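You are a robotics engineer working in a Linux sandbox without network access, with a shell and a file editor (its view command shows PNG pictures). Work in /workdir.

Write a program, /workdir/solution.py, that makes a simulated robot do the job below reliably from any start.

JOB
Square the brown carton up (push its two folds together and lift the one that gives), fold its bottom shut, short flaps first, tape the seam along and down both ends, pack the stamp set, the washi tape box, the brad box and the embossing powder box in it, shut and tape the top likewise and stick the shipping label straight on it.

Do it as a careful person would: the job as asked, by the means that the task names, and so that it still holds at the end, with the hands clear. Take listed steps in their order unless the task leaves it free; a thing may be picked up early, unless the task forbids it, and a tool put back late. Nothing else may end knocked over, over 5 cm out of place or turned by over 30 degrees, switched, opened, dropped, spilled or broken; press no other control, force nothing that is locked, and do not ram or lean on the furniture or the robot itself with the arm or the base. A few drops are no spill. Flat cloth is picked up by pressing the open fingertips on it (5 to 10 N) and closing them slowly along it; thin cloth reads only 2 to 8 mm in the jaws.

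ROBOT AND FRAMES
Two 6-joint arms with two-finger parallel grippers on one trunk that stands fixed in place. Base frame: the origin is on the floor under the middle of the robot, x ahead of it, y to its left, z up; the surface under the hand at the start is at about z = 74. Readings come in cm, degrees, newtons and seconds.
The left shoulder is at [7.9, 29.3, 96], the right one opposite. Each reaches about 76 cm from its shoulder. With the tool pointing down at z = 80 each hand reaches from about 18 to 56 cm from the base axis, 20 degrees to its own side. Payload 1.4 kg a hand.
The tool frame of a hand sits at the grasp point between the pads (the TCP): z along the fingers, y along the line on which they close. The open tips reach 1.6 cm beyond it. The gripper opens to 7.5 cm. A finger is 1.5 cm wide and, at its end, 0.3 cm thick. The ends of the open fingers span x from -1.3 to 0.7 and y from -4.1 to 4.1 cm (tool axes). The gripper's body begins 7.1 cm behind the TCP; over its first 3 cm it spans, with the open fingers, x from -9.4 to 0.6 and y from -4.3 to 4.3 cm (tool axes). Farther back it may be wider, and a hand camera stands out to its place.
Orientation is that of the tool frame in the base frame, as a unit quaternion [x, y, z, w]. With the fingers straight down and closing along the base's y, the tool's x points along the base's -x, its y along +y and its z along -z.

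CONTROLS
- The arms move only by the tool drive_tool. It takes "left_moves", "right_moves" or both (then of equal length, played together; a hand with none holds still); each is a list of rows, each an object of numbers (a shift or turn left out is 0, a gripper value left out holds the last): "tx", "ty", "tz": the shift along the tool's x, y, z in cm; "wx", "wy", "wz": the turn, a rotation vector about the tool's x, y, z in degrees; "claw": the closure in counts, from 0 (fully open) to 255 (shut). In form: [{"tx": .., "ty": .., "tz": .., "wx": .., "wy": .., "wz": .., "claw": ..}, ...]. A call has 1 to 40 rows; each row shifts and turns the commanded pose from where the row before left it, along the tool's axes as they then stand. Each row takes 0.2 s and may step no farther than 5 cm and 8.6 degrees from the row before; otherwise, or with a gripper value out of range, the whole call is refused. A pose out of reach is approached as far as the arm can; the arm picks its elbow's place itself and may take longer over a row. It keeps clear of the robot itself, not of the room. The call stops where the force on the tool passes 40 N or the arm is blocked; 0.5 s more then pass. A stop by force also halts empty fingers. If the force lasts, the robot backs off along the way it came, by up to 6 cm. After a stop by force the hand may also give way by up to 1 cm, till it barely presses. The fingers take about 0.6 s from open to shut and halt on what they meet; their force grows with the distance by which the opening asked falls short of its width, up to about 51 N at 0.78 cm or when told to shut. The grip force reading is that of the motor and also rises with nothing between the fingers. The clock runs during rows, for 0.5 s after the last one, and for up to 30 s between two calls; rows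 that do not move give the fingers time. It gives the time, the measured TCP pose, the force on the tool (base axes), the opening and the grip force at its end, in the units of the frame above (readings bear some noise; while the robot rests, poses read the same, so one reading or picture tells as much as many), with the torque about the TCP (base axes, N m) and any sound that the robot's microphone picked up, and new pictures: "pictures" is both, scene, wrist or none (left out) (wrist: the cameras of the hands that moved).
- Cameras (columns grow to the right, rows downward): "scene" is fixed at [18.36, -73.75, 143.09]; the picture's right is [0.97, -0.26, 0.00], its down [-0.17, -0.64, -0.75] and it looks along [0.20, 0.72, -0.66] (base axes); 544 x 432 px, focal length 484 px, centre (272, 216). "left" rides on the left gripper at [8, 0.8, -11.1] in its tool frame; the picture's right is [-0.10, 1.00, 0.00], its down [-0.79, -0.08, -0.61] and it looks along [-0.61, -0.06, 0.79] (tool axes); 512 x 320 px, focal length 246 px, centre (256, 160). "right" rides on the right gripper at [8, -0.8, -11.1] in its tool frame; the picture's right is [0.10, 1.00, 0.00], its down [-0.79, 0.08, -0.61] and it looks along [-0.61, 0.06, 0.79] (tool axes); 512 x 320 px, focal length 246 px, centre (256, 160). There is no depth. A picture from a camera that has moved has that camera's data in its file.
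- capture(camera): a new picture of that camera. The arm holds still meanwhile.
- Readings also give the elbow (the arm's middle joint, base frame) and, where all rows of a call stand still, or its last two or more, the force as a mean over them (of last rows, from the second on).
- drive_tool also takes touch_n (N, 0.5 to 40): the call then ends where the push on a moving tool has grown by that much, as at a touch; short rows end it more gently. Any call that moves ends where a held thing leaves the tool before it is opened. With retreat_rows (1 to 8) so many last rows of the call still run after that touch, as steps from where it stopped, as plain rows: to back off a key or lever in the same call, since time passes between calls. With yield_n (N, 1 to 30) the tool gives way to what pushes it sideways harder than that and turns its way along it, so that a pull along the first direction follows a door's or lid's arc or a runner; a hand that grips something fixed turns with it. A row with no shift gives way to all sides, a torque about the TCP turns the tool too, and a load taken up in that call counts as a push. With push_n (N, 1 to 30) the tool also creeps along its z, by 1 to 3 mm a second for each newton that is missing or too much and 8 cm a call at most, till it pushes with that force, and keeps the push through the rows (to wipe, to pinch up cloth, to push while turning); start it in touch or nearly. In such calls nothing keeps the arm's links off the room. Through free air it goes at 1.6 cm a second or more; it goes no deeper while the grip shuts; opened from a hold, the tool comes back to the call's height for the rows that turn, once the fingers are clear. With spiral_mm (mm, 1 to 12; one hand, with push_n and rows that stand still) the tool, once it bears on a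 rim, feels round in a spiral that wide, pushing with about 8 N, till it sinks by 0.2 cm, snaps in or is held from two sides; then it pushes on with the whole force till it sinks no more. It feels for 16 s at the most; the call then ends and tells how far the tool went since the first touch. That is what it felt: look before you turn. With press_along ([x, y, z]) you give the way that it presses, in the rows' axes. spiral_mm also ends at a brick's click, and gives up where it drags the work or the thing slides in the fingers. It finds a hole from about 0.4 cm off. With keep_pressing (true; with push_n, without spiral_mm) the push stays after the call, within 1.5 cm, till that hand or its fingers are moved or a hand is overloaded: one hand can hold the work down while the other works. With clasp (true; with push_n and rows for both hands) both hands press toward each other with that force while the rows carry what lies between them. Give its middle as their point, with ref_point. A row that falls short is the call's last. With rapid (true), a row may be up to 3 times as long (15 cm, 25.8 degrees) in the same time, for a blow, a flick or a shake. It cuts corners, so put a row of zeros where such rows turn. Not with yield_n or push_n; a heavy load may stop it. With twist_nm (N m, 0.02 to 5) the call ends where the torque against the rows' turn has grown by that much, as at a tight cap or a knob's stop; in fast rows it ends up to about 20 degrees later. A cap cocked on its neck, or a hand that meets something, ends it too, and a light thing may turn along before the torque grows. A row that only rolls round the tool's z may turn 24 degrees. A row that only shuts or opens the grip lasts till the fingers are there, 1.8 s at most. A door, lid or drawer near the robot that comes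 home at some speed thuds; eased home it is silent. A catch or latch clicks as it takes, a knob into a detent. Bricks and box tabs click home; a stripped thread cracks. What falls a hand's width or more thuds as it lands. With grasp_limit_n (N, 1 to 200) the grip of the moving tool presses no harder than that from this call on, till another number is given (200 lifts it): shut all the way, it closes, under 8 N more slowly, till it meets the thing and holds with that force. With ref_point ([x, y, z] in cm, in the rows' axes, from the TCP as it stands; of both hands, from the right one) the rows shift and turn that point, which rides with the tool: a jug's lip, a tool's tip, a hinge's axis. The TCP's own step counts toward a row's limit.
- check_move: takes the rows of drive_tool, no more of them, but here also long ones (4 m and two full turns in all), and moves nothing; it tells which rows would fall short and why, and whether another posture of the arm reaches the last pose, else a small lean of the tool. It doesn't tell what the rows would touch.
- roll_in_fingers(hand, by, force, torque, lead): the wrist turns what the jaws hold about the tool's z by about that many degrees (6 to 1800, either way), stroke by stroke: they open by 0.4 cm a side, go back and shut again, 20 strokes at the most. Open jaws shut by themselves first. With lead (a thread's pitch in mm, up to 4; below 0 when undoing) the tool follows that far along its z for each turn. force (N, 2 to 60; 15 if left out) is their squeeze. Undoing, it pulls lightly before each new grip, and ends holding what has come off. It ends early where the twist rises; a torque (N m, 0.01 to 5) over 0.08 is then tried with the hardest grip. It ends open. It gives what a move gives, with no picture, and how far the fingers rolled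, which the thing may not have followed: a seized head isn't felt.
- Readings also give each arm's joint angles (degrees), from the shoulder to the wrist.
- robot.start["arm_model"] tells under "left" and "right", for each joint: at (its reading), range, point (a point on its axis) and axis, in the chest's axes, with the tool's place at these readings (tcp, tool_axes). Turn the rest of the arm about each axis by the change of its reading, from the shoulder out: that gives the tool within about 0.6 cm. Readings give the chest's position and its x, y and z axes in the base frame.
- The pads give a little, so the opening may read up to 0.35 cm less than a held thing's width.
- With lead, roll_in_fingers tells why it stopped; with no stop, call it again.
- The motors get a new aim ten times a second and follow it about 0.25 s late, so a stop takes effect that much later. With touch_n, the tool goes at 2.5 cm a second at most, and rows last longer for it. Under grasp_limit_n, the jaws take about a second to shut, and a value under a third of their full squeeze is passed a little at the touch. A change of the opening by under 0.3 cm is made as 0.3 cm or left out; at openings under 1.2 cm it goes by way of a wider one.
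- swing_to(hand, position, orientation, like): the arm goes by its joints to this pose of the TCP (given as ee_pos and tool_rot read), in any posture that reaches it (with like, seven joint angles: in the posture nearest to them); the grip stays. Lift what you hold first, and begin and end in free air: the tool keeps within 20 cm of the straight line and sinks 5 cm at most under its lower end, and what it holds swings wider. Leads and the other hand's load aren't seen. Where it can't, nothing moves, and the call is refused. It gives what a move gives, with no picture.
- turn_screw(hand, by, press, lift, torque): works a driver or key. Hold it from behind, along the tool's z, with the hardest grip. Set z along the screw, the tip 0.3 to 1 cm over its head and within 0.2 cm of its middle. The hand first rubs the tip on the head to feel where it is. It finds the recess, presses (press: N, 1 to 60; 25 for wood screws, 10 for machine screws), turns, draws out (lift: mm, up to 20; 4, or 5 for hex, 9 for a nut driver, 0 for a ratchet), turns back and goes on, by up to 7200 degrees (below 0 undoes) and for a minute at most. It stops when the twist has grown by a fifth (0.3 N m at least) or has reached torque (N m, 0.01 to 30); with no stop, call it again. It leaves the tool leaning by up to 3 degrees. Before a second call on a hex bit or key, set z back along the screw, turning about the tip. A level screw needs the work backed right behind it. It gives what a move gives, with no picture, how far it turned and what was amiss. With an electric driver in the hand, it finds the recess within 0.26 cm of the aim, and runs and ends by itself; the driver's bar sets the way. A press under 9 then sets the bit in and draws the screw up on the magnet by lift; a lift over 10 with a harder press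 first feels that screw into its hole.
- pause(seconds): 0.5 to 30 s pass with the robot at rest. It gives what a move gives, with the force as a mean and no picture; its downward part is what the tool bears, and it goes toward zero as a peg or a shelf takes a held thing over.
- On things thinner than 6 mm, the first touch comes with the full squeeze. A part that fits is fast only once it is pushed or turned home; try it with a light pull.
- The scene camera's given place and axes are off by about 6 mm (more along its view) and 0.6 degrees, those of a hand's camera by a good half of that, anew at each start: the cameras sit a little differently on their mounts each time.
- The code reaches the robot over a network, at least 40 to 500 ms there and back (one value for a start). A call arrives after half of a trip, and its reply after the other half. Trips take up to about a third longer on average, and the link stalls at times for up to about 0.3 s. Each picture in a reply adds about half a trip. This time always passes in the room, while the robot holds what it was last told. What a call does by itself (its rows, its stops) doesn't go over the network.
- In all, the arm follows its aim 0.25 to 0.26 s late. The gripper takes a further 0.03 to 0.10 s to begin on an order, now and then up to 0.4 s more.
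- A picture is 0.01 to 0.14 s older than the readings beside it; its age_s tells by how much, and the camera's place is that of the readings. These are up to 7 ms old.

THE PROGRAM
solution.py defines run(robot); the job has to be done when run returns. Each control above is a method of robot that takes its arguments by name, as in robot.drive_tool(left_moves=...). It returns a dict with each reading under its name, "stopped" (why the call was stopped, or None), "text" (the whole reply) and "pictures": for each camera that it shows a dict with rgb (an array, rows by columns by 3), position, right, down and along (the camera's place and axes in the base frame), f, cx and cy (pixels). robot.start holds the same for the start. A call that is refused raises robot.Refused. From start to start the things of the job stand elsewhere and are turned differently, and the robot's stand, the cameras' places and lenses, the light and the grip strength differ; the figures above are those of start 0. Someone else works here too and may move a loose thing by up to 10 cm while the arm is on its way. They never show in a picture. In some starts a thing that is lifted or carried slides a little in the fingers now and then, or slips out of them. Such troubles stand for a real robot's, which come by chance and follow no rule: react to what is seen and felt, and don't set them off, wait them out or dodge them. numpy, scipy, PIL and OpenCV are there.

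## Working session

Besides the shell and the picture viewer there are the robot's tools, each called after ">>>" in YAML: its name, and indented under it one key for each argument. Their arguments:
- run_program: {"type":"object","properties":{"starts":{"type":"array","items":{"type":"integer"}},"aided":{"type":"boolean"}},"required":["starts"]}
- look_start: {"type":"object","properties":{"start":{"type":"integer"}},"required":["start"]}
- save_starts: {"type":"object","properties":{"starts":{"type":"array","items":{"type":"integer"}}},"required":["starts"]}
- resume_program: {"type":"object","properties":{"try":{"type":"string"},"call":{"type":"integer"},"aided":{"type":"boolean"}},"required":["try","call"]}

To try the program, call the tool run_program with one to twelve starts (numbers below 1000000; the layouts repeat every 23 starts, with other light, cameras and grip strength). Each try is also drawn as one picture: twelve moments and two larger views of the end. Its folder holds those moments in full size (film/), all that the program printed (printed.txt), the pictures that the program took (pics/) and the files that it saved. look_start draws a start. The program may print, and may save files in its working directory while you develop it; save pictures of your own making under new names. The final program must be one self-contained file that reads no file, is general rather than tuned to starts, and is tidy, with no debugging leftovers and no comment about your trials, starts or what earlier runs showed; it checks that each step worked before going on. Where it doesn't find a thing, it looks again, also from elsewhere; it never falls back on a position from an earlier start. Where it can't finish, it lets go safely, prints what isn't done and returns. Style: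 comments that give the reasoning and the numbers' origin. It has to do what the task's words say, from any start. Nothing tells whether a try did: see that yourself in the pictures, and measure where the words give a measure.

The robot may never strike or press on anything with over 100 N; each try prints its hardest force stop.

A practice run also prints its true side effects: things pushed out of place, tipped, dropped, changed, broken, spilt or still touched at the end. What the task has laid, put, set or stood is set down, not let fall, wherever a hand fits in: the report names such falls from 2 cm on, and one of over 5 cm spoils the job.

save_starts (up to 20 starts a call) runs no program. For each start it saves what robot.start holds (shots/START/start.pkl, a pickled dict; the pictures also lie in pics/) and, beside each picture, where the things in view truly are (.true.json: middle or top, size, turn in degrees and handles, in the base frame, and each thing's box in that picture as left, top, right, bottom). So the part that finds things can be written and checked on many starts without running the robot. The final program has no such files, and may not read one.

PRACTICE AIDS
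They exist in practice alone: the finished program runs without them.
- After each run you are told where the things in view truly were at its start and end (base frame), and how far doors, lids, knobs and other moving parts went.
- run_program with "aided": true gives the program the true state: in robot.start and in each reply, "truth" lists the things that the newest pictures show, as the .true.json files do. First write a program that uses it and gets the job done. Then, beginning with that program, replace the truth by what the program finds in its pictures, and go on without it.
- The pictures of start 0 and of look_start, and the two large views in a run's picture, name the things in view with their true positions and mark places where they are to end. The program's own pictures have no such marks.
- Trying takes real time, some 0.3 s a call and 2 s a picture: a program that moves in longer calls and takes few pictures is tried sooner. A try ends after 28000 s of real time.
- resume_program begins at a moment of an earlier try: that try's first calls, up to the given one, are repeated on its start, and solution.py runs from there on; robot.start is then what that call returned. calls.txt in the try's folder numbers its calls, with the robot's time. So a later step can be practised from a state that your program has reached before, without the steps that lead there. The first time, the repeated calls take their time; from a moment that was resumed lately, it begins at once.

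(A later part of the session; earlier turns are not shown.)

```bash
cd /workdir && cat src/f_carton.py
```

```text
# ------------------------------------------------------------------ the carton

END = LENGTH / 2 + CARD  # from the carton's middle to the outside of a short wall
LEFT_TILT, RIGHT_TILT = 30, 25  # so far outward the fingers lean at the folds
KEPT = 0.55  # the share of a bend that a crease keeps
WRIST_TURN = 55  # of a quarter turn the hands make so much; the table does the rest as the carton lands on an edge
OFF_MIDDLE = 3.2  # 1.2 cm short of a flap's crease


def blend(a, b, share):
    """The carton part of the way from one place on the table to another."""
    return a.placed(a.p + share * (b.p - a.p), heading(a.R) + share * wrap(heading(b.R) - heading(a.R)))


class CartonWork(Bench):
    squarings = 0

    def both(self, aim, *keys):
        return {arm: [aim(arm, *key) for key in keys] for arm in self.arms}

    def begin(self, aim, hover, near, outcomes=(), claws=None):
        """Bring both hands up to the carton and see that it has stayed put; it may be left in any of the outcomes."""
        self.go({arm: aim(arm, *hover) for arm in self.arms}, claws or dict.fromkeys(self.arms, 0))
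        self.check_carton()
        self.watched, self.doubts = [], list(outcomes)
        self.move(self.both(aim, near))
        self.settle(*self.arms)

    def places(self, carton, yaws, near):
        """The carton at each free place on the table, those near the given spot and of the first yaws first."""
        def cost(place):
            return math.hypot(1.3 * (place[0] - near[0]), place[1] - near[1]) + 1.5 * yaws.index(place[2])

        boxes = self.obstacles(self.carton)[1:] + STAND
        shapes = {yaw: carton.placed(O, yaw).balls() for yaw in yaws}
        for x, y, yaw in sorted(itertools.product(np.arange(28, 56, 2.0), np.arange(-36, 4, 2.0), yaws), key=cost):
            balls = shapes[yaw] + (x, y, 0, 0)
            if x > self.near_edge + 8 + abs(yaw) / 15 and clearance(balls, boxes) > 1.2:
                yield carton.placed((x, y), yaw)

    # ------------------------------------------------------------------ squaring

    def fold_aim(self, arm, carton, way, shear, force=0.0, rise=0.0, lean=0.0, down=0.0, gap=0.0):
        """A fingertip's edge on a fold, with the front wall risen about its right crease.

        The walls only part if the push is level with the creases. So the fingers lean outward, and the
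        right ones are opened till the inner tip is 0.84 cm up when the outer one stands on the table.
        """
        offset, pitch, width = way
        G = Rz(heading(carton.R))
        e, d = G[:, 0], -G[:, 1]
        foot = V(*carton.p[:2], TABLE + CARD) + (LENGTH - WIDTH * cos(carton.shear)) / 2 * d
        left = foot + LENGTH * (sin(rise) * Z - cos(rise) * d)
        right = foot + WIDTH * (sin(shear - rise) * Z + cos(shear - rise) * d)
        tilt = LEFT_TILT if arm is self.left else -RIGHT_TILT
        R = frame(np.tan(np.radians(tilt)) * d + np.tan(np.radians(pitch)) * e - Z, -e)
        at = V(0.4 if pitch else -0.3, -arm.sign * (width / 2 + 0.3), 1.6)
        push = arm.sign * force * unit(right - left)
        if arm is self.left:
            return Aim(left + offset * e - gap * d, turn(-lean * e) @ R, at, push * (1, 1, not down) - down * Z)
        return Aim(right + offset * e + gap * d, R, at, push - down * Z * (shear < 5))

    def plan_squaring(self, carton):
        """Where along the folds both hands have room, and how far each must pitch. Pushes out of line would spin it."""
        shear, boxes = carton.shear, self.obstacles(self.carton)[1:]
        states = [(shear, 0, 0, -LEFT_TILT * (shear < 20), 0, 0.7), (90,), (125, 0, 24, 12), (156, 0, 43, 12)]
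        states += [(2, 4, 0, -LEFT_TILT, 2.5, -2), (2, 22, 0, 0, 7)] if shear < 20 else [(shear, 2)]

        def rate(arm, way):
            aims = [self.fold_aim(arm, carton, way, *state) for state in states]
            return self.rate(arm, aims + [aims[0].moved(7 * Z)], boxes, (), way[2])

        def plan(offset):
            found = {arm: best([(offset, pitch, (arm is self.right) * (1.4 + pitch**2 / 3000)) for pitch in (0, 10, 20, 30)],
                               functools.partial(rate, arm), 2.6) for arm in self.arms}
            return {arm: way for arm, (way, _) in found.items()}, min(rating for _, rating in found.values())

        return best(map(plan, (0, 1.5, -1.5, 3, -3)), lambda plan: plan[1], 2.6)[0]

    def drag_aim(self, arm, flat, way, force=0.0):
        along, pitch = way
        p = V(*flat.p[:2], TABLE + 1.1) + Rz(heading(flat.R)) @ V(along, 11 * arm.sign, 0)
        out = Rz(math.degrees(math.atan2(*(p - shoulder(arm.sign))[1::-1])))
        return Aim(p, out @ Ry(-pitch) @ DOWN, TIP, -force * Z)

    def drag(self, goal):
        """Pull the flat carton along under two fingertips, which grip it better than the table does."""
        flat, ways = self.carton, {}
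        for arm in self.arms:
            ways[arm], rating = best(itertools.product((0, -3, -8), (10, 25, 40, 55)), lambda way: self.rate(
                arm, [self.drag_aim(arm, place, way).moved(up * Z) for place in (flat, goal) for up in (0.5, 7)],
                self.obstacles(self.carton)[1:]), 3)

        def aim(arm, share, up, force=0):
            aim = self.drag_aim(arm, blend(flat, goal, share), ways[arm], force)
            return aim.moved(up * Z, aim.push)

        self.begin(aim, (0, 7), (0, 1.5))
        self.move(self.both(aim, (0, 0), (0, 0, 3.5)), step=0.7)
        self.move(self.both(aim, (0.5, 0, 3.5), (1, 0, 3.5)), step=0.8)
        for _ in range(3):  # the soft arms trail by some cm under the pull
            self.move({arm: arm.aim.moved((aim(arm, 1, 0).p - arm.point()) * (X + Y), arm.aim.push) for arm in self.arms}, step=0.8)
            self.note("drag", *[aim(arm, 1, 0).p - arm.point() for arm in self.arms])
        self.move(self.both(aim, (1, 0, 3.5), (1, 0)), step=0.8)
        self.carton = goal
        self.move(self.both(aim, (1, 7)))

    def square_up(self, least=76):
        """Open the carton, from a place where both hands have room, till it stands square by itself."""
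        for attempt in range(7):
            self.know_carton()
            if self.carton.shear > least:
                return
            if self.carton.shear < 20 and self.plan_squaring(self.carton)[1] < (1 if attempt < 2 else -0.5):
                spots = self.places(self.carton, (0, -10, 10, -20), V(38, -18))
                goal, rating = best(itertools.islice(spots, 60), lambda flat: self.plan_squaring(flat)[1], 2.2)
                if rating > self.plan_squaring(self.carton)[1] + 0.5:
                    self.drag(goal)
                    continue
            self.square()
        raise Trouble("the carton does not stay square")

    def square(self):
        """Push the folds together, lift the right one, and bend the walls past square as they spring back."""
        carton, found = self.carton, dict.fromkeys(self.arms, O)
        ways, rating = self.plan_squaring(carton)
        if rating < -0.5:
            raise NoRoom("no room at the carton's folds")
        # 2 mm off the crease's height halves the opening moment, so further tries feel a little above and below.
        force, wider = ((20, 0), (24, -0.3), (24, 0.3))[self.squarings % 3]
        ways[self.right] += V(0, 0, wider)
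        self.squarings += carton.shear < 20

        def aim(arm, *state, up=0):
            aim = self.fold_aim(arm, carton, ways[arm], *state)
            return aim.moved(found[arm] + up * Z, aim.push)

        def start(arm, up, down=0):
            return aim(arm, carton.shear, 0, 0, upright, down, 0.7, up=up)

        def missed(arm, axis):
            return (arm.point() - aim(arm, 2).p) @ axis * axis

        left, right, along, upright = *self.arms, Rz(heading(carton.R))[:, 1], -LEFT_TILT * (carton.shear < 20)
        self.begin(start, (7,), (1,), map(carton.sheared, (2, 25, 50, 70, 87)), {arm: ways[arm][2] for arm in self.arms})
        ups = dict.fromkeys(self.arms, 1)
        for _ in range(4):  # along their length the fingers are stiff, so each hand sinks only till it touches
            ups = {arm: up - 0.35 * (arm.point()[2] < arm.aim.p[2] + 0.35) for arm, up in ups.items()}
            self.move({arm: start(arm, up) for arm, up in ups.items()})
        self.move({arm: start(arm, up, 4) for arm, up in ups.items()})
        if carton.shear < 20:
            # Leaning fingers wedge when they slide on the table. So the right ones stand still as a stop, and the
            # left ones bring the carton up to them upright.
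            found = {left: missed(left, Z), right: missed(right, Z) + missed(right, along)}
            self.move({left: aim(left, 2, 4, 0, upright, 2.5, found[right] @ along - 1), right: aim(right, 2, 0, 0, 0, 7)}, step=0.4)
            self.note("touch", *[arm.point() - aim(arm, 2).p for arm in self.arms], *found.values())
            found[left] = found[left] + missed(left, along)
            self.move({left: aim(left, 2, 4, 0, 0, 3, up=0.3)}, swing=3)
            found = {arm: found[arm] + missed(arm, Z) + missed(arm, along) for arm in self.arms}
            self.note("touch", *found.values(), norm(left.point() - right.point()))
            for shear, pushes in ((2, (7, 2)), (2, (13, 10)), (2, (force, force)), (12, (force, force))):
                self.move({arm: aim(arm, shear, push, 0, 0, 7) for arm, push in zip(self.arms, pushes)}, step=0.4)
                self.note("lift", *[arm.point() - arm.aim.p for arm in self.arms])
                if left.point()[2] > left.aim.p[2] + 0.4 or norm(left.point() - right.point()) < 32.3:
                    raise Trouble("a fingertip is not on its fold")
        # The toggle needs less and less force as it opens.
        rising = [(shear, force, 0, 0, 3) for shear, force in ((20, 14), (30, 9), (45, 6), (60, 4), (72, 2))]
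        self.move(self.both(aim, *[s for s in rising if s[0] > carton.shear], (88, 2, 2, 12)), step=1.2)
        self.note("up", *[arm.point() - arm.aim.p for arm in self.arms])
        # The creases keep about 0.6 of their greatest bend, and more the longer it lasts.
        self.move(self.both(aim, *[(s, 1.5, 2 + 0.6 * (s - 88), 12) for s in np.linspace(100, 156, 5)]), step=1.2)
        self.note("over", *[arm.point() - arm.aim.p for arm in self.arms])
        self.pause(8)
        self.move(self.both(aim, *[(s, 1, 2 + 0.6 * (s - 100), 12) for s in np.linspace(144, 100, 4)],
                            (92, 0, 0, 12), (84, 0, 0, 12, 0, 1.2)), step=1.2)
        self.carton = carton.sheared(87)
        self.move({arm: arm.aim.moved(carton.R @ V(5, 3 * arm.sign, 0)) for arm in self.arms})

    # ------------------------------------------------------------------ carrying

    @staticmethod
    def clamp_aim(arm, carton, way, p, yaw, tumble, gap=0.0, force=0.0, down=0.0):
        """The flat back of the shut fingers on a short wall; their edges, and their ends from 45 degrees on, would slip.

        Two pushes that are not in line shear an open tube, so they are set off to open it rather than close it.
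        """
        lean, pitch = way
        G = Rz(yaw)
        axes = G @ Ry(tumble) @ Rz(-heading(carton.R)) @ carton.R
        R = turn(min(carton.shear - 87, 0) * axes[:, 2]) @ G @ Ry(min(tumble, WRIST_TURN) - pitch) @ Rx(-arm.sign * lean) @ DOWN
        return Aim(p + arm.sign * axes @ V(-0.4 * carton.is_tube(), END + gap, 0), R, V(0, -0.3 * arm.sign, 1.6),
                   -arm.sign * force * G[:, 1] - down * Z)

    @staticmethod
    def carry_path(start, goal, tumble):
        """The point between the fingertips, the yaw and the tumble on the way.

        To tumble, it is held off its middle toward the end that goes up, so that its weight turns it the right way.
        """
        a, b = heading(start.R), heading(goal.R)
        if not tumble:
            return [(start.p + share * (goal.p - start.p) + up * Z, a + share * (b - a), 0)
                    for share, up in ((0, 0), (0, 1), (0.33, 1), (0.67, 1), (1, 1), (1, 0.4), (1, 0))]
        first, last = start.p - OFF_MIDDLE * Rz(a)[:, 0], goal.p + OFF_MIDDLE * Z
        corners = (goal.corners() - last) @ Rz(b)
        edge = corners[np.argmin(corners @ Ry(WRIST_TURN - 90)[2])] * (1, 0, 1)
        landing = [(last + Rz(b) @ (edge - Ry(angle - 90) @ edge), b, angle) for angle in (WRIST_TURN, 68, 80, 90)]
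        high = TABLE + norm(edge) + 0.8
        return [(first, a, 0), (first + 2 * Z, a, 0.1 * WRIST_TURN)] + [
            (V(*(first + share * (landing[0][0] - first))[:2], high - low), a + share * (b - a), turned * WRIST_TURN)
            for share, low, turned in ((0.1, 1.5, 0.5), (0.5, 0, 0.8), (1, 0, 1))] + landing

    def plan_carry(self, start, goal, tumble):
        path, boxes, ways, ratings = self.carry_path(start, goal, tumble), self.obstacles(self.carton), {}, []
        shape = start.balls()
        shape[:, :3] = (shape[:, :3] - path[0][0]) @ Rz(path[0][1])
        swept = np.vstack([np.c_[p + shape[:, :3] @ (Rz(yaw) @ Ry(min(over + swing, tumble))).T, shape[:, 3]]
                           for p, yaw, over in path[2:-1] for swing in {0, tumble / 3}])
        ratings.append(4 * clearance(swept, boxes[1:] + STAND))
        pitches = (45, 35, 55, 25, 65) if tumble else (15, 0, 30, 45, -15, 60)
        for arm in self.arms:
            def rate(way):
                aims = [self.clamp_aim(arm, start, way, *key) for key in (path[-1] + (0, 7), path[0] + (2,), path[4], path[-1] + (2,))]
                rating = self.rate(arm, aims + [backed(aims[1], 5), backed(aims[3], 5)], boxes)
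                if way[0] < 30:  # so upright a hand may bear on the carton with more than its fingertips
                    return min(rating, 2, self.rate(arm, [self.clamp_aim(arm, start, way, *path[0])], (), start.boxes()))
                return rating

            if min(ratings) < 0:
                break
            ways[arm], rating = best(itertools.product((38, 30, 24), pitches), rate, 2.6)
            ratings.append(rating)
        return ways, min(ratings)

    def carry(self, goal, tumble=0):
        """Clamp the carton between the hands and set it down as the goal, tumbled about its length."""
        start = self.carton
        ways, rating = self.plan_carry(start, goal, tumble)
        if len(ways) < 2 or rating < -0.5:
            raise NoRoom("no room to take the carton between the hands")
        path, grip = self.carry_path(start, goal, tumble), 4.5 if start.is_tube() else 7

        def aim(arm, key, gap, force=0, down=0, back=0):
            aim = self.clamp_aim(arm, start, ways[arm], *key, gap, force, down)
            return backed(aim, back) if back else aim

        self.begin(aim, (path[0], 2, 0, 0, 5), (path[0], 2), (start, goal))
        self.move(self.both(aim, (path[0], 0), (path[0], 0, grip)), step=0.6)
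        span = norm(self.left.point() - self.right.point())
        self.note("clamp", span, list(ways.values()), *[arm.point() - arm.aim.p for arm in self.arms])
        if abs(span - 2 * END) > 2.5:
            raise Trouble("the hands did not meet the carton's ends")
        self.move(self.both(aim, *[(key, 0, grip) for key in path[1:5]]), step=1.2, swing=4)
        self.note("carried")
        self.move(self.both(aim, *[(key, 0, grip, 1) for key in path[5:]]), step=0.8)
        self.note("carried")
        self.move(self.both(aim, (path[-1], 0), (path[-1], 2.5)), step=0.6)
        self.carton = goal
        self.move(self.both(aim, (path[-1], 2.5, 0, 0, 5)))

    def bring(self, rate, yaws, near, enough=1):
        """Have the carton at a place that rates well for what comes next."""
        for _ in range(3):
            self.know_carton()
            here = rate(self.carton)
            if here > enough:
                return

            def worth(goal):
                rating = rate(goal)
                return min(rating, self.plan_carry(self.carton, goal, 0)[1] + 1) if rating > max(here, 0) else rating

            goal, rating = best(itertools.islice(self.places(self.carton, yaws, near), 250), worth, 2)
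            self.note("bring", here, goal, rating)
            if rating < max(here + 0.5, 0):
                break
            self.carry(goal)
        self.know_carton()
        if rate(self.carton) < -0.3:
            raise NoRoom("no place for the carton where the hands have room")

    def plan_tumble(self, carton, tries):
        goals = self.places(carton.moved(O, carton.R @ Ry(90)), (round(heading(carton.R)), -5), carton.p)
        return best(itertools.islice(goals, tries), lambda goal: self.plan_carry(carton, goal, 90)[1], 2)

    def upend(self):
        """Quarter turns about its length, the upper side away from the robot, till the end in hand is up."""
        for _ in range(6):
            self.know_carton()
            if self.carton.R[2, 2] > 0.9:
                return
            if self.carton.is_tube():
                self.square_up(70)  # lying, it sags under its own weight
            self.bring(lambda carton: self.plan_tumble(carton, 2)[1], (-5, -15, 5), V(40, -14))
            self.carry(self.plan_tumble(self.carton, 12)[0] or self.carton, 90)
        raise Trouble("the carton does not stand on its end")

    # --------------------------------------------------------------------- flaps

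    @staticmethod
    def flap_aim(arm, carton, way, angle, lever, force=0.0, gap=0.0):
        """A fingertip on the outer face of a flap that stands at this angle, so far from its crease.

        The left hand has the left short flap or the far long one, the right hand the opposite one.
        """
        short, offset, R = way
        out = arm.sign * (Y if short else X)
        crease = out * (LENGTH if short else WIDTH) / 2 + offset * (X if short else Y) + (HEIGHT / 2 - 0.4 * short) * Z
        normal, reach = cos(angle) * out + sin(angle) * Z, cos(angle) * Z - sin(angle) * out
        return Aim(carton.p + carton.R @ (crease + lever * reach + (0.5 + gap) * normal), carton.R @ R @ DOWN,
                   TIP if short else V(0.4, 0, 1.6), -force * carton.R @ (normal + 0.14 * cos(angle) * reach))

    def plan_pair(self, carton, options, keys, walls=()):
        ways, ratings = {}, []
        boxes = self.obstacles(self.carton) + [carton.boxes()[k] for k in walls]
        for arm in self.arms:
            ways[arm], rating = best(options[arm], lambda way: self.rate(
                arm, [self.flap_aim(arm, carton, way, *key) for key in keys], boxes), 2.6)
            ratings.append(rating)
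        gap = self.apart({arm: self.flap_aim(arm, carton, ways[arm], 90, 4.8) for arm in self.arms})
        return ways, min(*ratings, 2 * (gap - 1))

    def plan_shorts(self, carton, spread=0):
        """The backs of the fingers push, since their edges slip; 2.8 cm off the middle the hand fits between the long flaps."""
        options = {arm: [(True, -2.8, Ry(-pitch) @ Rx(-arm.sign * lean)) for lean in leans for pitch in (10, 22, 34)]
                   for arm, leans in zip(self.arms, ((40, 50, 60), (30, 20, 12)))}
        return self.plan_pair(carton, options, ((-spread, 6.2, 0, 5), (-spread, 6, 3), (45, 5.3, 4), (95, 4.8, 4)), (4, 6))

    def plan_longs(self, carton):
        """The hands lean apart, but push at the same place along the seam, or the carton would spin."""
        turns = {self.left: [(out, along, roll) for along in (40, 52, 62) for out, roll in ((15, 90), (8, 50), (0, 0))],
                 self.right: [(15, along, roll) for roll in (90, 75, 60) for along in (40, 32, 50)]}

        def plan(y):
            options = {arm: [(False, y, Rx(-arm.sign * along) @ Ry(arm.sign * out) @ Rz(-arm.sign * roll))
                             for out, along, roll in turns[arm]] for arm in self.arms}
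            return self.plan_pair(carton, options, ((0, 6.2, 0, 5), (0, 6, 5), (45, 5.3, 6), (90, 4.8, 7)))

        return best(map(plan, (0, 3, 5.5)), lambda plan: plan[1], 2.2)[0]

    def fold_pair(self, plan):
        """Fold two opposite flaps by turns: one push alone slides the carton, and of two equal ones only one gives.

        So one fingertip pushes near its flap's edge, while the other bears against its own near the crease.
        """
        carton, (ways, rating) = self.carton, plan
        short = ways[self.left][0]
        if rating < -0.5:
            raise Trouble("the flaps are out of reach")
        self.note("ways", [rotvec(way[2]) for way in ways.values()], ways[self.left][1], rating)
        # A short crease gives at about 12 N cm, a long one at 25; a tip with force to spare would run off the edge.
        high, low, force, full = (5.1, 3, 2.3, 3.5) if short else (5.9, 3.3, 5, 5)
        across, rests = carton.R[:, int(short)], dict(zip(self.arms, np.minimum(carton.flaps[0, short::2], 40)))

        def aim(arm, *key):
            return self.flap_aim(arm, carton, ways[arm], *key)

        def rested(arm, lever, gap):
            return aim(arm, rests[arm], lever, 0, gap)

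        def loaded(arm, share):
            """Where the flap stands once it bears so much of the load that it was last bent with."""
            return rests[arm] + 4 + share * max(0, rests[arm] * (1 / KEPT - 1))

        def reached(arm):
            """The flap's angle by the fingertip on it."""
            p = arm.point() - aim(arm, 0, 0, 0, -0.5).p
            if math.hypot(p @ across, p[2]) > FLAP + 0.1:
                raise Trouble("a fingertip slid off its flap")
            self.note("pair", arm.side, math.degrees(math.atan2(-arm.sign * p @ across, p[2])) + 5, math.hypot(p @ across, p[2]), carton, carton.R.T @ (arm.point() - arm.aim.p))
            return math.degrees(math.atan2(-arm.sign * p @ across, p[2])) + 5

        self.begin(rested, (high, 5), (high, 1.5), [carton.folded(int(short), *pair) for pair in itertools.product((15, 50), repeat=2)])
        for arm, goal in ((self.right, 34), (self.left, 52), (self.right, 66), (self.left, 68)):
            stop, push, angle = self.other(arm), force, loaded(arm, 1)
            held = loaded(stop, 0.67)
            post = aim(stop, held, low, 1)

            def brace(angle, push):
                return post.moved(O, post.push * np.clip(push * cos(angle) / cos(held), 1.5, 1.4 * full))

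            self.move({arm: [rested(arm, high, 0.5), rested(arm, high, 0), aim(arm, angle, high, 0.7 * push)],
                       stop: [rested(stop, low, 0.5), rested(stop, low, 0), brace(angle, 0.7 * push)]}, step=0.8)
            origin, angle = carton.p - stop.point() @ across * across, reached(arm)
            while angle < goal:
                self.move({arm: aim(arm, min(92, angle + 12), high - angle / 120, push), stop: brace(angle + 6, push)}, step=0.7)
                carton.p = origin + stop.point() @ across * across  # if it slides, the bracing tip goes with it
                before, angle = angle, reached(arm)
                push += 0.7 * (angle < before + 5)
                if push > 2 * full:
                    raise Trouble("the flaps jam")
            rests[arm] = KEPT * angle
            self.move({arm: rested(arm, high - 0.4, 0.5), stop: rested(stop, low, 0.5)}, step=0.8)
        # From here on the pushes point down enough for the table to hold the carton.
        self.move(self.both(rested, (5.1, 0.5)), step=0.8)
        self.move(self.both(aim, (60, 5.1, 0.5 * full), (75, 5.1, full)), step=0.7)
        for push in full * V(1.3, 1.6, 2):
            self.move(self.both(aim, (90, 5.1, push)), step=0.7)
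            self.note("flat")
            if min(reached(arm) for arm in self.arms) > 84:
                break
        if min(reached(arm) for arm in self.arms) < 72:
            raise Trouble("the flaps do not lie down")
        self.pause(1 if short else 8)
        self.move(self.both(aim, (90, 4.8, 3), (70, 5, 2), (45, 5, 0, 1), (25, 6.2, 0, 4)), step=1)
        carton.flaps[0, short::2] = 54

    @staticmethod
    def deep_aim(arm, carton, inward, up, out=0.0, down=0.0):
        """A fingertip so far in from a short wall and above the rim, with room to go down inside.

        The left hand, which has far to reach, leans over the wall with the straight edge of its fingers.
        The right one stands upright across the carton; only high up can it lean, and there it must.
        """
        G, high = carton.R, np.clip((up + 1) / 6, 0, 1.5)
        if arm.sign > 0:
            x, R = -1.2, Rx(-np.clip(45 + 5 * up, 24, 45)) @ Rz(-90)
        else:
            x, R = -2.8, Ry(-22 * high) @ Rx(2 + 10 * high)
        return Aim(carton.p + G @ V(x, arm.sign * (LENGTH / 2 - inward), HEIGHT / 2 + up), G @ R @ DOWN,
                   V(0.2, 0, 1.6), G @ V(0, arm.sign * out, -down))

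    def rate_deep(self, carton):
        return min(self.rate(arm, [self.deep_aim(arm, carton, *key) for key in ((3, 9), (4, 4), (4, 0.5), (2.4, -4.5))],
                             self.obstacles(self.carton)) for arm in self.arms)

    def bend_shorts(self, most, dwell):
        """A crease keeps about 0.6 of its greatest bend, so the short flaps are pushed far down inside."""
        carton = self.carton

        def aim(arm, *key):
            return self.deep_aim(arm, carton, *key)

        lever = 5.4
        deepest = (lever * sin(most) - 0.5 * cos(most), lever * cos(most) + 0.5 * sin(most) - 0.4, -4 * cos(most), 4 * sin(most))
        self.begin(aim, (3, 9), (4, 4.5), [carton.folded(1, 60, 60)])
        self.move(self.both(aim, (4.5, 2.5, 0, 1), (4.5, 0.5, 0, 2), (4, -1.5, 0, 3), deepest), step=1)
        self.note("shorts", *[carton.R.T @ (arm.point() - arm.aim.p) for arm in self.arms])
        self.move(self.both(aim, (4, 0.5), (4, -1.5, 0, 2), deepest), step=1)
        self.pause(dwell)
        self.move(self.both(aim, (3.5, -1), (4, 4), (3, 9)), step=1.5)
        carton.flaps[0, 1::2], carton.shear = 88, 90

    def spread_shorts(self):
        """The hand with its camera is longer than the carton, so the short flaps have to lean out."""
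        carton, ways = self.carton, self.plan_shorts(self.carton, 40)[0]

        def aim(arm, angle, lever, force=0, gap=0):
            return self.flap_aim(arm, carton, ways[arm], angle, lever, -force, -1 - gap)

        self.begin(aim, (0, 11, 0, 2), (0, 8.5, 0, 2), [carton.folded(1, 0, 0)])
        self.move(self.both(aim, (0, 5.5, 0, 2), (0, 5.5), *[(-angle, 5.5, 3) for angle in (10, 30, 50, 65)]), step=1)
        self.move(self.both(aim, (-35, 5.5), (-10, 8), (0, 11)), step=1.5)
        carton.flaps[0, 1::2] = -26
```

```bash
cd /workdir && cat src/b_arm.py
```

```text
# ---------------------------------------------------------------------- arms

TIP = V(-0.3, 0, 1.6)  # the middle of the shut fingertips, in tool axes
STIFFNESS = V(80, 80, 80, 10, 10, 10)  # N m per radian: joint deflection against the force read
FLEX = V(0, 0.08, 0.05, 0.75, 1, 1)  # degrees per N m that the readings miss: pictures against readings
FRICTION = V(0.22, 0.55, 0.5, 0.4, 0.5, 0.4)  # degrees by which each joint rests short of its aim
MOST_AHEAD = 10.2  # cm; a tool that stands about 12 cm off its command counts as blocked
# The finger's outline as the hand cameras show it: z, the x of its slanted edge, its thickness.
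FINGER = ((1.6, -1.3, 0.3), (0, -1.9, 0.5), (-1.5, -3.0, 0.9), (-3, -4.5, 1.5), (-4.3, -6.7, 2.1),
          (-5.3, -9.4, 2.3), (-6.7, -9.4, 2.3))


# The robot's own stand: its platform, its post and the two arm bases.
STAND = [Box((-4, 0, 80), np.eye(3), (40, 88, 12)), Box((-3, 0, 125), np.eye(3), (14, 14, 80)),
         Box((6, 30, 91), np.eye(3), (13, 12, 12)), Box((6, -30, 91), np.eye(3), (13, 12, 12))]


@functools.lru_cache(maxsize=None)
def hand_shape(width):
    """The hand as balls (x, y, z, radius) in tool axes: fingers, rail, motor, camera."""
    balls = []
    for z, back, thick in FINGER:
        for x in np.linspace(0.6, back, 2 + int(-back / 1.6)):
            balls += [(x, s * (width / 2 + y), z, 0) for s in (1, -1) for y in (0, thick)]
    balls += [(x, y, -8, 0.9) for x in (-8.5, -6.5, -4.4, -2.3, -0.3) for y in (-3.4, -1.2, 1.2, 3.4)]
    balls += [(-TIP_OFF, 0, z, 3.1) for z in (-10.5, -13, -15.5, -18)]
    balls += [(x, 0, -11.7, 0.9) for x in (0.5, 2.5, 4.5, 6.5)] + [(8.8, 0, -11.9, 2.2)]
    return np.array(balls)


NOTHING = np.zeros((0, 4))
TIP_BALLS = 28  # the first so many of them are the last 3 cm of the fingers


def clearance(balls, boxes):
    if not len(boxes):
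        return 99.0
    R, centre, size = (np.array([getattr(box, k) for box in boxes]) for k in ("R", "centre", "size"))
    d = np.abs((balls[:, :3] - centre[:, None]) @ R) - size[:, None] / 2
    outside = np.maximum(d, 0)
    deepest = np.maximum(np.maximum(d[..., 0], d[..., 1]), d[..., 2])
    return (np.sqrt(np.einsum("ijk,ijk->ij", outside, outside)) + np.minimum(deepest, 0) - balls[:, 3]).min()


def separation(a, b):
    return (cdist(a[:, :3], b[:, :3]) - a[:, 3:] - b[:, 3]).min()


class Aim:
    """What a hand is to do: bring its point `at` to p, with axes R, and exert `push` there."""

    def __init__(self, p, R, at=TIP, push=O):
        self.p, self.R, self.at, self.push = np.asarray(p, float), R, at, push

    def pose(self):
        return self.p - self.R @ self.at, self.R

    def moved(self, shift=O, push=O):
        return Aim(self.p + shift, self.R, self.at, push)

    def toward(self, other, share):
        p = self.p + self.R @ (other.at - self.at)
        R = self.R @ turn(share * rotvec(self.R.T @ other.R))
        return Aim(p + share * (other.p - p), R, other.at, self.push + share * (other.push - self.push))


class Arm:
    """One arm: its calibration, its readings, and the command that it holds."""

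    def __init__(self, side, reading):
        self.side, self.sign = side, 1 if side == "left" else -1
        self.error = np.zeros(18)  # joint zeros, base turn and shift, camera turn and shift
        self.load = None  # (weight, centre of mass in tool axes) of what it carries
        self.cargo = NOTHING  # the same thing as balls in tool axes
        self.aim, self.adrift = Aim(O, DOWN), False
        self.read(reading)
        self.rest()

    def read(self, reading):
        self.reading = np.array(reading[self.side + "_joint angles"])[[0, 1, 3, 4, 5, 6]]
        self.width = reading[self.side + "_grip_width"]
        self.q = self.reading + FLEX * sum(self.torques(self.reading, self.aim))

    def rest(self):
        """After a stop the robot takes the hand's place as its command, and a loaded hand then sinks below that."""
        self.aim = Aim(*self.pose(), at=O)
        self.sent, self.lead = self.command(self.q, self.aim), np.zeros(6)

    def torques(self, q, aim):
        """The joint torques from the arm's own weight, and from the load and the aim's push."""
        points, axes, p, R = chain(self.sign, q + self.error[:6])

        def torque(place, force):
            return np.cross(axes, (place - points) / 100) @ force

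        links = torque((points[2] + 2.5 * points[3]) / 3.5, -14 * Z) * (np.arange(6) < 3)
        outside = torque(p + R @ aim.at, -aim.push)
        if self.load:
            outside += torque(p + R @ self.load[1], -self.load[0] * Z)
        return links + torque(p + R @ V(-3.5, 0, -12), -8 * Z), outside

    def command(self, q, aim):
        """The motors bear the arm's own weight, but yield to anything more."""
        own, outside = self.torques(q, aim)
        ahead = -FLEX * (own + outside) - np.degrees(outside / STIFFNESS)
        if aim.push.any():
            ahead *= min(1, MOST_AHEAD / norm(forward(self.sign, q + ahead)[0] - forward(self.sign, q)[0]))
        return q + ahead

    def to_world(self, p, R=None, error=None):
        error = self.error if error is None else error
        B, s = turn(error[6:9]), shoulder(self.sign)
        p = s + (p - s) @ B.T + error[9:12]
        return p if R is None else (p, B @ R)

    def pose(self, q=None, error=None):
        """Where the tool truly is at these joint readings."""
        error = self.error if error is None else error
        return self.to_world(*forward(self.sign, (self.q if q is None else q) + error[:6]), error)

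    def point(self):
        """Where the aim's point has got to."""
        p, R = self.pose()
        return p + R @ self.aim.at

    def joints(self, aim):
        """The joint angles at which the tool is at the aim, and how many cm of reach are left."""
        B, s = turn(self.error[6:9]), shoulder(self.sign)
        p, R = aim.pose()
        q, spare = inverse(self.sign, s + B.T @ (p - s - self.error[9:12]), B.T @ R)
        return q - self.error[:6], spare

    def margin(self, aim):
        """Degrees left to the nearest joint limit; a cm of reach counts as 8 of them."""
        q, spare = self.joints(aim)
        both = np.array([q, self.command(q, aim) if self.load or aim.push.any() else q])
        return min((both - Q_LOW).min(), (Q_HIGH - both).min(), 8 * (spare - 0.4), 2 * (both[:, 2].min() - 25))

    def push(self):
        """The force that the aim's point exerts, from how far the joints are held off their command."""
        points, axes, p, R = chain(self.sign, self.q + self.error[:6])
        torque = np.radians(self.sent - self.lead - self.reading) * STIFFNESS + self.torques(self.q, self.aim.moved())[1]
        weight = 1 / (FRICTION * STIFFNESS)
        J = np.cross(axes, (p + R @ self.aim.at - points) / 100)
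        return np.linalg.lstsq(J * weight[:, None], torque * weight, rcond=None)[0]

    def balls(self, q=None, width=None, true=True, cargo=None):
        """The hand, its cargo and the links as balls, where they truly are or where they are read."""
        q = (self.q if q is None else q) + true * self.error[:6]
        points, axes, p, R = chain(self.sign, q)
        hand = np.vstack([hand_shape(round(self.width if width is None else width, 1)),
                          self.cargo if cargo is None else cargo])
        # The forearm runs above the elbow's axis; the sizes are those that check_move keeps clear.
        share, along = np.linspace(0, 1, 7)[:, None], Rz(-self.sign * q[0]) @ Ry(q[1] + q[2] - 90)
        elbow = points[2] + FORE_UP * along[:, 2]
        links = np.vstack([elbow + 3 * along[:, 0], points[1] + share[3:] * (points[2] - points[1]),
                           elbow + share * (points[3] - elbow), (points[3] + points[4]) / 2,
                           points[4] + np.outer((5, 7.5), self.sign * axes[4])])
        centres = np.vstack([p + hand[:, :3] @ R.T, links])
        return np.c_[self.to_world(centres) if true else centres, np.r_[hand[:, 3], 8.3, [4.1] * 11, [3.7] * 3]]


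class Body:
    """Both arms, moved through drive_tool."""

    ROW = (4.0, 7.2)  # cm and degrees a row in free air, inside drive_tool's limits

    def __init__(self, robot):
        self.robot, self.heard = robot, []
        self.left, self.right = self.arms = [Arm(side, robot.start) for side in SIDES]

    def other(self, arm):
        return self.right if arm is self.left else self.left

    def read(self, reply):
        for arm in self.arms:
            arm.read(reply)
        for line in reply["text"].splitlines():
            if line.startswith("heard:"):
                self.heard += [sound.strip() for sound in line[len("heard:"):].split(",")]

    def pause(self, seconds):
        self.read(self.robot.pause(seconds=seconds))

    def send(self, commands, claws=None, **options):
        """Play lists of joint commands, leading each joint by its friction."""
        poses = {}
        for arm, qs in commands.items():
            poses[arm] = [forward(arm.sign, arm.sent)]
            for q in np.clip(qs, Q_LOW + 1, Q_HIGH - 1):
                arm.lead = np.clip(arm.lead + q - (arm.sent - arm.lead), -FRICTION, FRICTION)
                arm.sent = q + arm.lead
                poses[arm].append(forward(arm.sign, arm.sent))
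        self.play(poses, claws, **options)

    def play(self, poses, claws=None, **options):
        rows = {arm: [] for arm in poses}
        for k in range(1, len(next(iter(poses.values())))):
            steps = {arm: (P[k - 1][1].T @ (P[k][0] - P[k - 1][0]), rotvec(P[k - 1][1].T @ P[k][1]))
                     for arm, P in poses.items()}
            n = max(math.ceil(max(norm(t) / 4.95, norm(w) / 8.55, 0.5)) for t, w in steps.values())
            for arm, (t, w) in steps.items():
                for i in range(n):
                    step = [*turn(-w * i / n) @ t / n, *w / n]
                    rows[arm].append(dict(zip(("tx", "ty", "tz", "wx", "wy", "wz"), map(float, step))))
        for arm, width in (claws or {}).items():
            rows[arm][0]["claw"] = round(255 * (1 - min(max(width, 0), 7.5) / 7.5))
        for k in range(0, len(next(iter(rows.values()))), 40):
            reply = self.robot.drive_tool(**{a.side + "_moves": r[k:k + 40] for a, r in rows.items()}, **options)
            self.read(reply)
            short = re.search(r"row (\d+):[^)]*short by", reply["text"])
            if reply["stopped"] or short:
                for arm in rows:
                    arm.rest()
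                    arm.adrift = True
                    if not reply["stopped"]:  # only a stop resets the command; else it stays about at that row
                        p, R = poses[arm][0]
                        for row in rows[arm][:k + int(short[1])]:
                            step = V(*row.values())
                            p, R = p + R @ step[:3], R @ turn(step[3:6])
                        arm.sent = inverse(arm.sign, p, R)[0]
                raise Stopped(reply["stopped"] or "a pose is out of reach")

    def realign(self, arm):
        """Rows count from the command, so once that is in doubt it is given anew as a whole pose."""
        p, R = forward(arm.sign, arm.sent)
        with contextlib.suppress(self.robot.Refused):
            self.read(self.robot.swing_to(hand=arm.side, position=p.tolist(),
                                          orientation=Rotation.from_matrix(R).as_quat().tolist()))
            arm.adrift = False

    def move(self, paths, step=2.0, swing=6.0, claws=None, **options):
        """Straight from aim to aim, at so many cm and degrees a row; paths maps arms to aims."""
        paths = {arm: p if isinstance(p, list) else [p] for arm, p in paths.items()}
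        commands = {arm: [] for arm in paths}
        for k in range(len(next(iter(paths.values())))):
            n = 1
            for arm, path in paths.items():
                a, b = arm.aim.toward(path[k], 0), path[k]
                n = max(n, norm(b.p - a.p) / step, norm(rotvec(a.R.T @ b.R)) / swing, norm(b.push - a.push) / 1.5)
            n = math.ceil(n)
            for arm, path in paths.items():
                aims = [arm.aim.toward(path[k], (i + 1) / n) for i in range(n)]
                commands[arm] += [arm.command(arm.joints(a)[0], a) for a in aims]
                arm.aim = path[k]
        self.send(commands, claws, **options)

    def room(self, qs, boxes, widths=None):
        """The least gap between the arms in qs, at those readings, and the boxes, the stand and each other.

        The robot guards itself by its readings, while real contact goes by the true places: both count.
        """
        shapes = [{arm: arm.balls(qs.get(arm), (widths or {}).get(arm), true) for arm in self.arms}
                  for true in (True, False)]
        return min(*(separation(*both.values()) for both in shapes),
                   *(clearance(shapes[0][arm], boxes) for arm in qs),
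                   *(clearance(both[arm], STAND) for both in shapes for arm in qs))

    def way(self, start, goal, boxes, widths):
        """Joint waypoints for the arms in goal, round the boxes: a road map, checked as it is used."""
        arms, rng = list(goal), np.random.default_rng(0)
        levers = np.tile(V(45, 45, 40, 28, 22, 16), len(arms)) * np.pi / 180  # cm a degree, at the most

        def split(q):
            return dict(zip(arms, q.reshape(-1, 6)))

        def room(q):
            return self.room(split(q), boxes, widths)

        def free(a, b):
            n = math.ceil(norm((b - a) * levers) / 2.5) + 1
            return all(room(a + (b - a) * k) > need for k in rng.permutation(np.arange(1, n)) / n)

        nodes = [np.concatenate([qs[arm] for arm in arms]) for qs in (start, goal)]
        need = min(2.5, room(nodes[0]) - 0.4, room(nodes[1]) - 0.4)
        if free(*nodes):
            return [goal]
        if len(arms) > 1:
            return None
        checked = {}
        for spread in (10, 18, 28, 40):
            for _ in range(60):
                q = nodes[0] + (nodes[1] - nodes[0]) * np.clip(rng.uniform(-0.4, 1.4), 0, 1)
                q = np.clip(q + spread * rng.normal(size=6), Q_LOW + 12, Q_HIGH - 12)
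                if q[2] > 35 and abs(q[0]) < 95 and room(q) > 3:
                    nodes.append(q)
            cost = cdist(nodes * levers, nodes * levers) + 8
            for (i, j), ok in checked.items():
                cost[i, j] = cost[j, i] = cost[i, j] * ok
            for _ in range(80):
                before = dijkstra(cost, indices=1, return_predecessors=True)[1]
                route = [0]
                while route[-1] >= 0 and route[-1] != 1:
                    route.append(before[route[-1]])
                if route[-1] < 0:
                    break
                for i, j in zip(route, route[1:]):
                    if (i, j) not in checked:
                        checked[i, j] = free(nodes[i], nodes[j])
                    if not checked[i, j]:
                        cost[i, j] = cost[j, i] = 0
                        break
                else:
                    return [split(nodes[i]) for i in route[1:]]
        return None

    def travel(self, aims, boxes, claws=None, pace=1.0):
        """Through free air to the aims: both arms at once where the way is straight, else in turn."""
        start = {arm: arm.q for arm in aims}
        goal = {arm: np.clip(arm.joints(aim)[0], Q_LOW + 1, Q_HIGH - 1) for arm, aim in aims.items()}
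        widths = {arm: max(arm.width, width) for arm, width in (claws or {}).items()}
        waypoints = self.way(start, goal, boxes, widths)
        if waypoints is None:
            if len(aims) == 1:
                raise NoWay("no free way for the %s arm" % next(iter(aims)).side)
            for arm in sorted(aims, key=lambda a: -self.room({a: goal[a]}, [])):
                self.travel({arm: aims[arm]}, boxes, {a: w for a, w in (claws or {}).items() if a is arm}, pace)
            return
        commands = {arm: [] for arm in aims}
        for a, b in zip([start] + waypoints, waypoints):
            n = 0
            for arm in aims:
                P = [forward(arm.sign, a[arm] + (b[arm] - a[arm]) * k / 12) for k in range(13)]
                n = max(n, *(max(norm(p - o) / self.ROW[0], norm(rotvec(Q.T @ R)) / self.ROW[1])
                             for (o, Q), (p, R) in zip(P, P[1:])))
            n = math.ceil(12 * n / pace + 0.01)
            for arm in aims:  # one row of rest at each waypoint keeps the arm from cutting the corner
                commands[arm] += [arm.command(a[arm] + (b[arm] - a[arm]) * min(1, (k + 1) / n), aims[arm])
                                  for k in range(n + 1)]
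        for arm, aim in aims.items():
            arm.aim = aim
        self.send(commands, claws)
        for arm in aims:
            if arm.adrift or norm(arm.pose()[0] - arm.pose(goal[arm])[0]) > 2.5:
                self.realign(arm)

    def grip(self, claws, **options):
        self.play({arm: [forward(arm.sign, arm.sent)] * 2 for arm in claws}, claws, **options)

    def settle(self, *arms, within=0.2):
        """Work off what friction has left between the aims and the readings, in free air."""
        for _ in range(3):
            poses = {}
            for arm in arms:
                if norm(arm.point() - arm.aim.p) > within:
                    q = arm.joints(arm.aim)[0]
                    miss, before = q - arm.q, forward(arm.sign, arm.sent)
                    back = (miss * arm.lead < 0) & (np.abs(miss) > 0.2)
                    arm.lead = np.clip(np.where(back, np.sign(miss) * FRICTION, arm.lead + miss), -2.5, 2.5)
                    arm.sent = arm.command(q, arm.aim) + arm.lead
                    poses[arm] = [before, forward(arm.sign, arm.sent)]
            if not poses:
                return
            self.play(poses)
```

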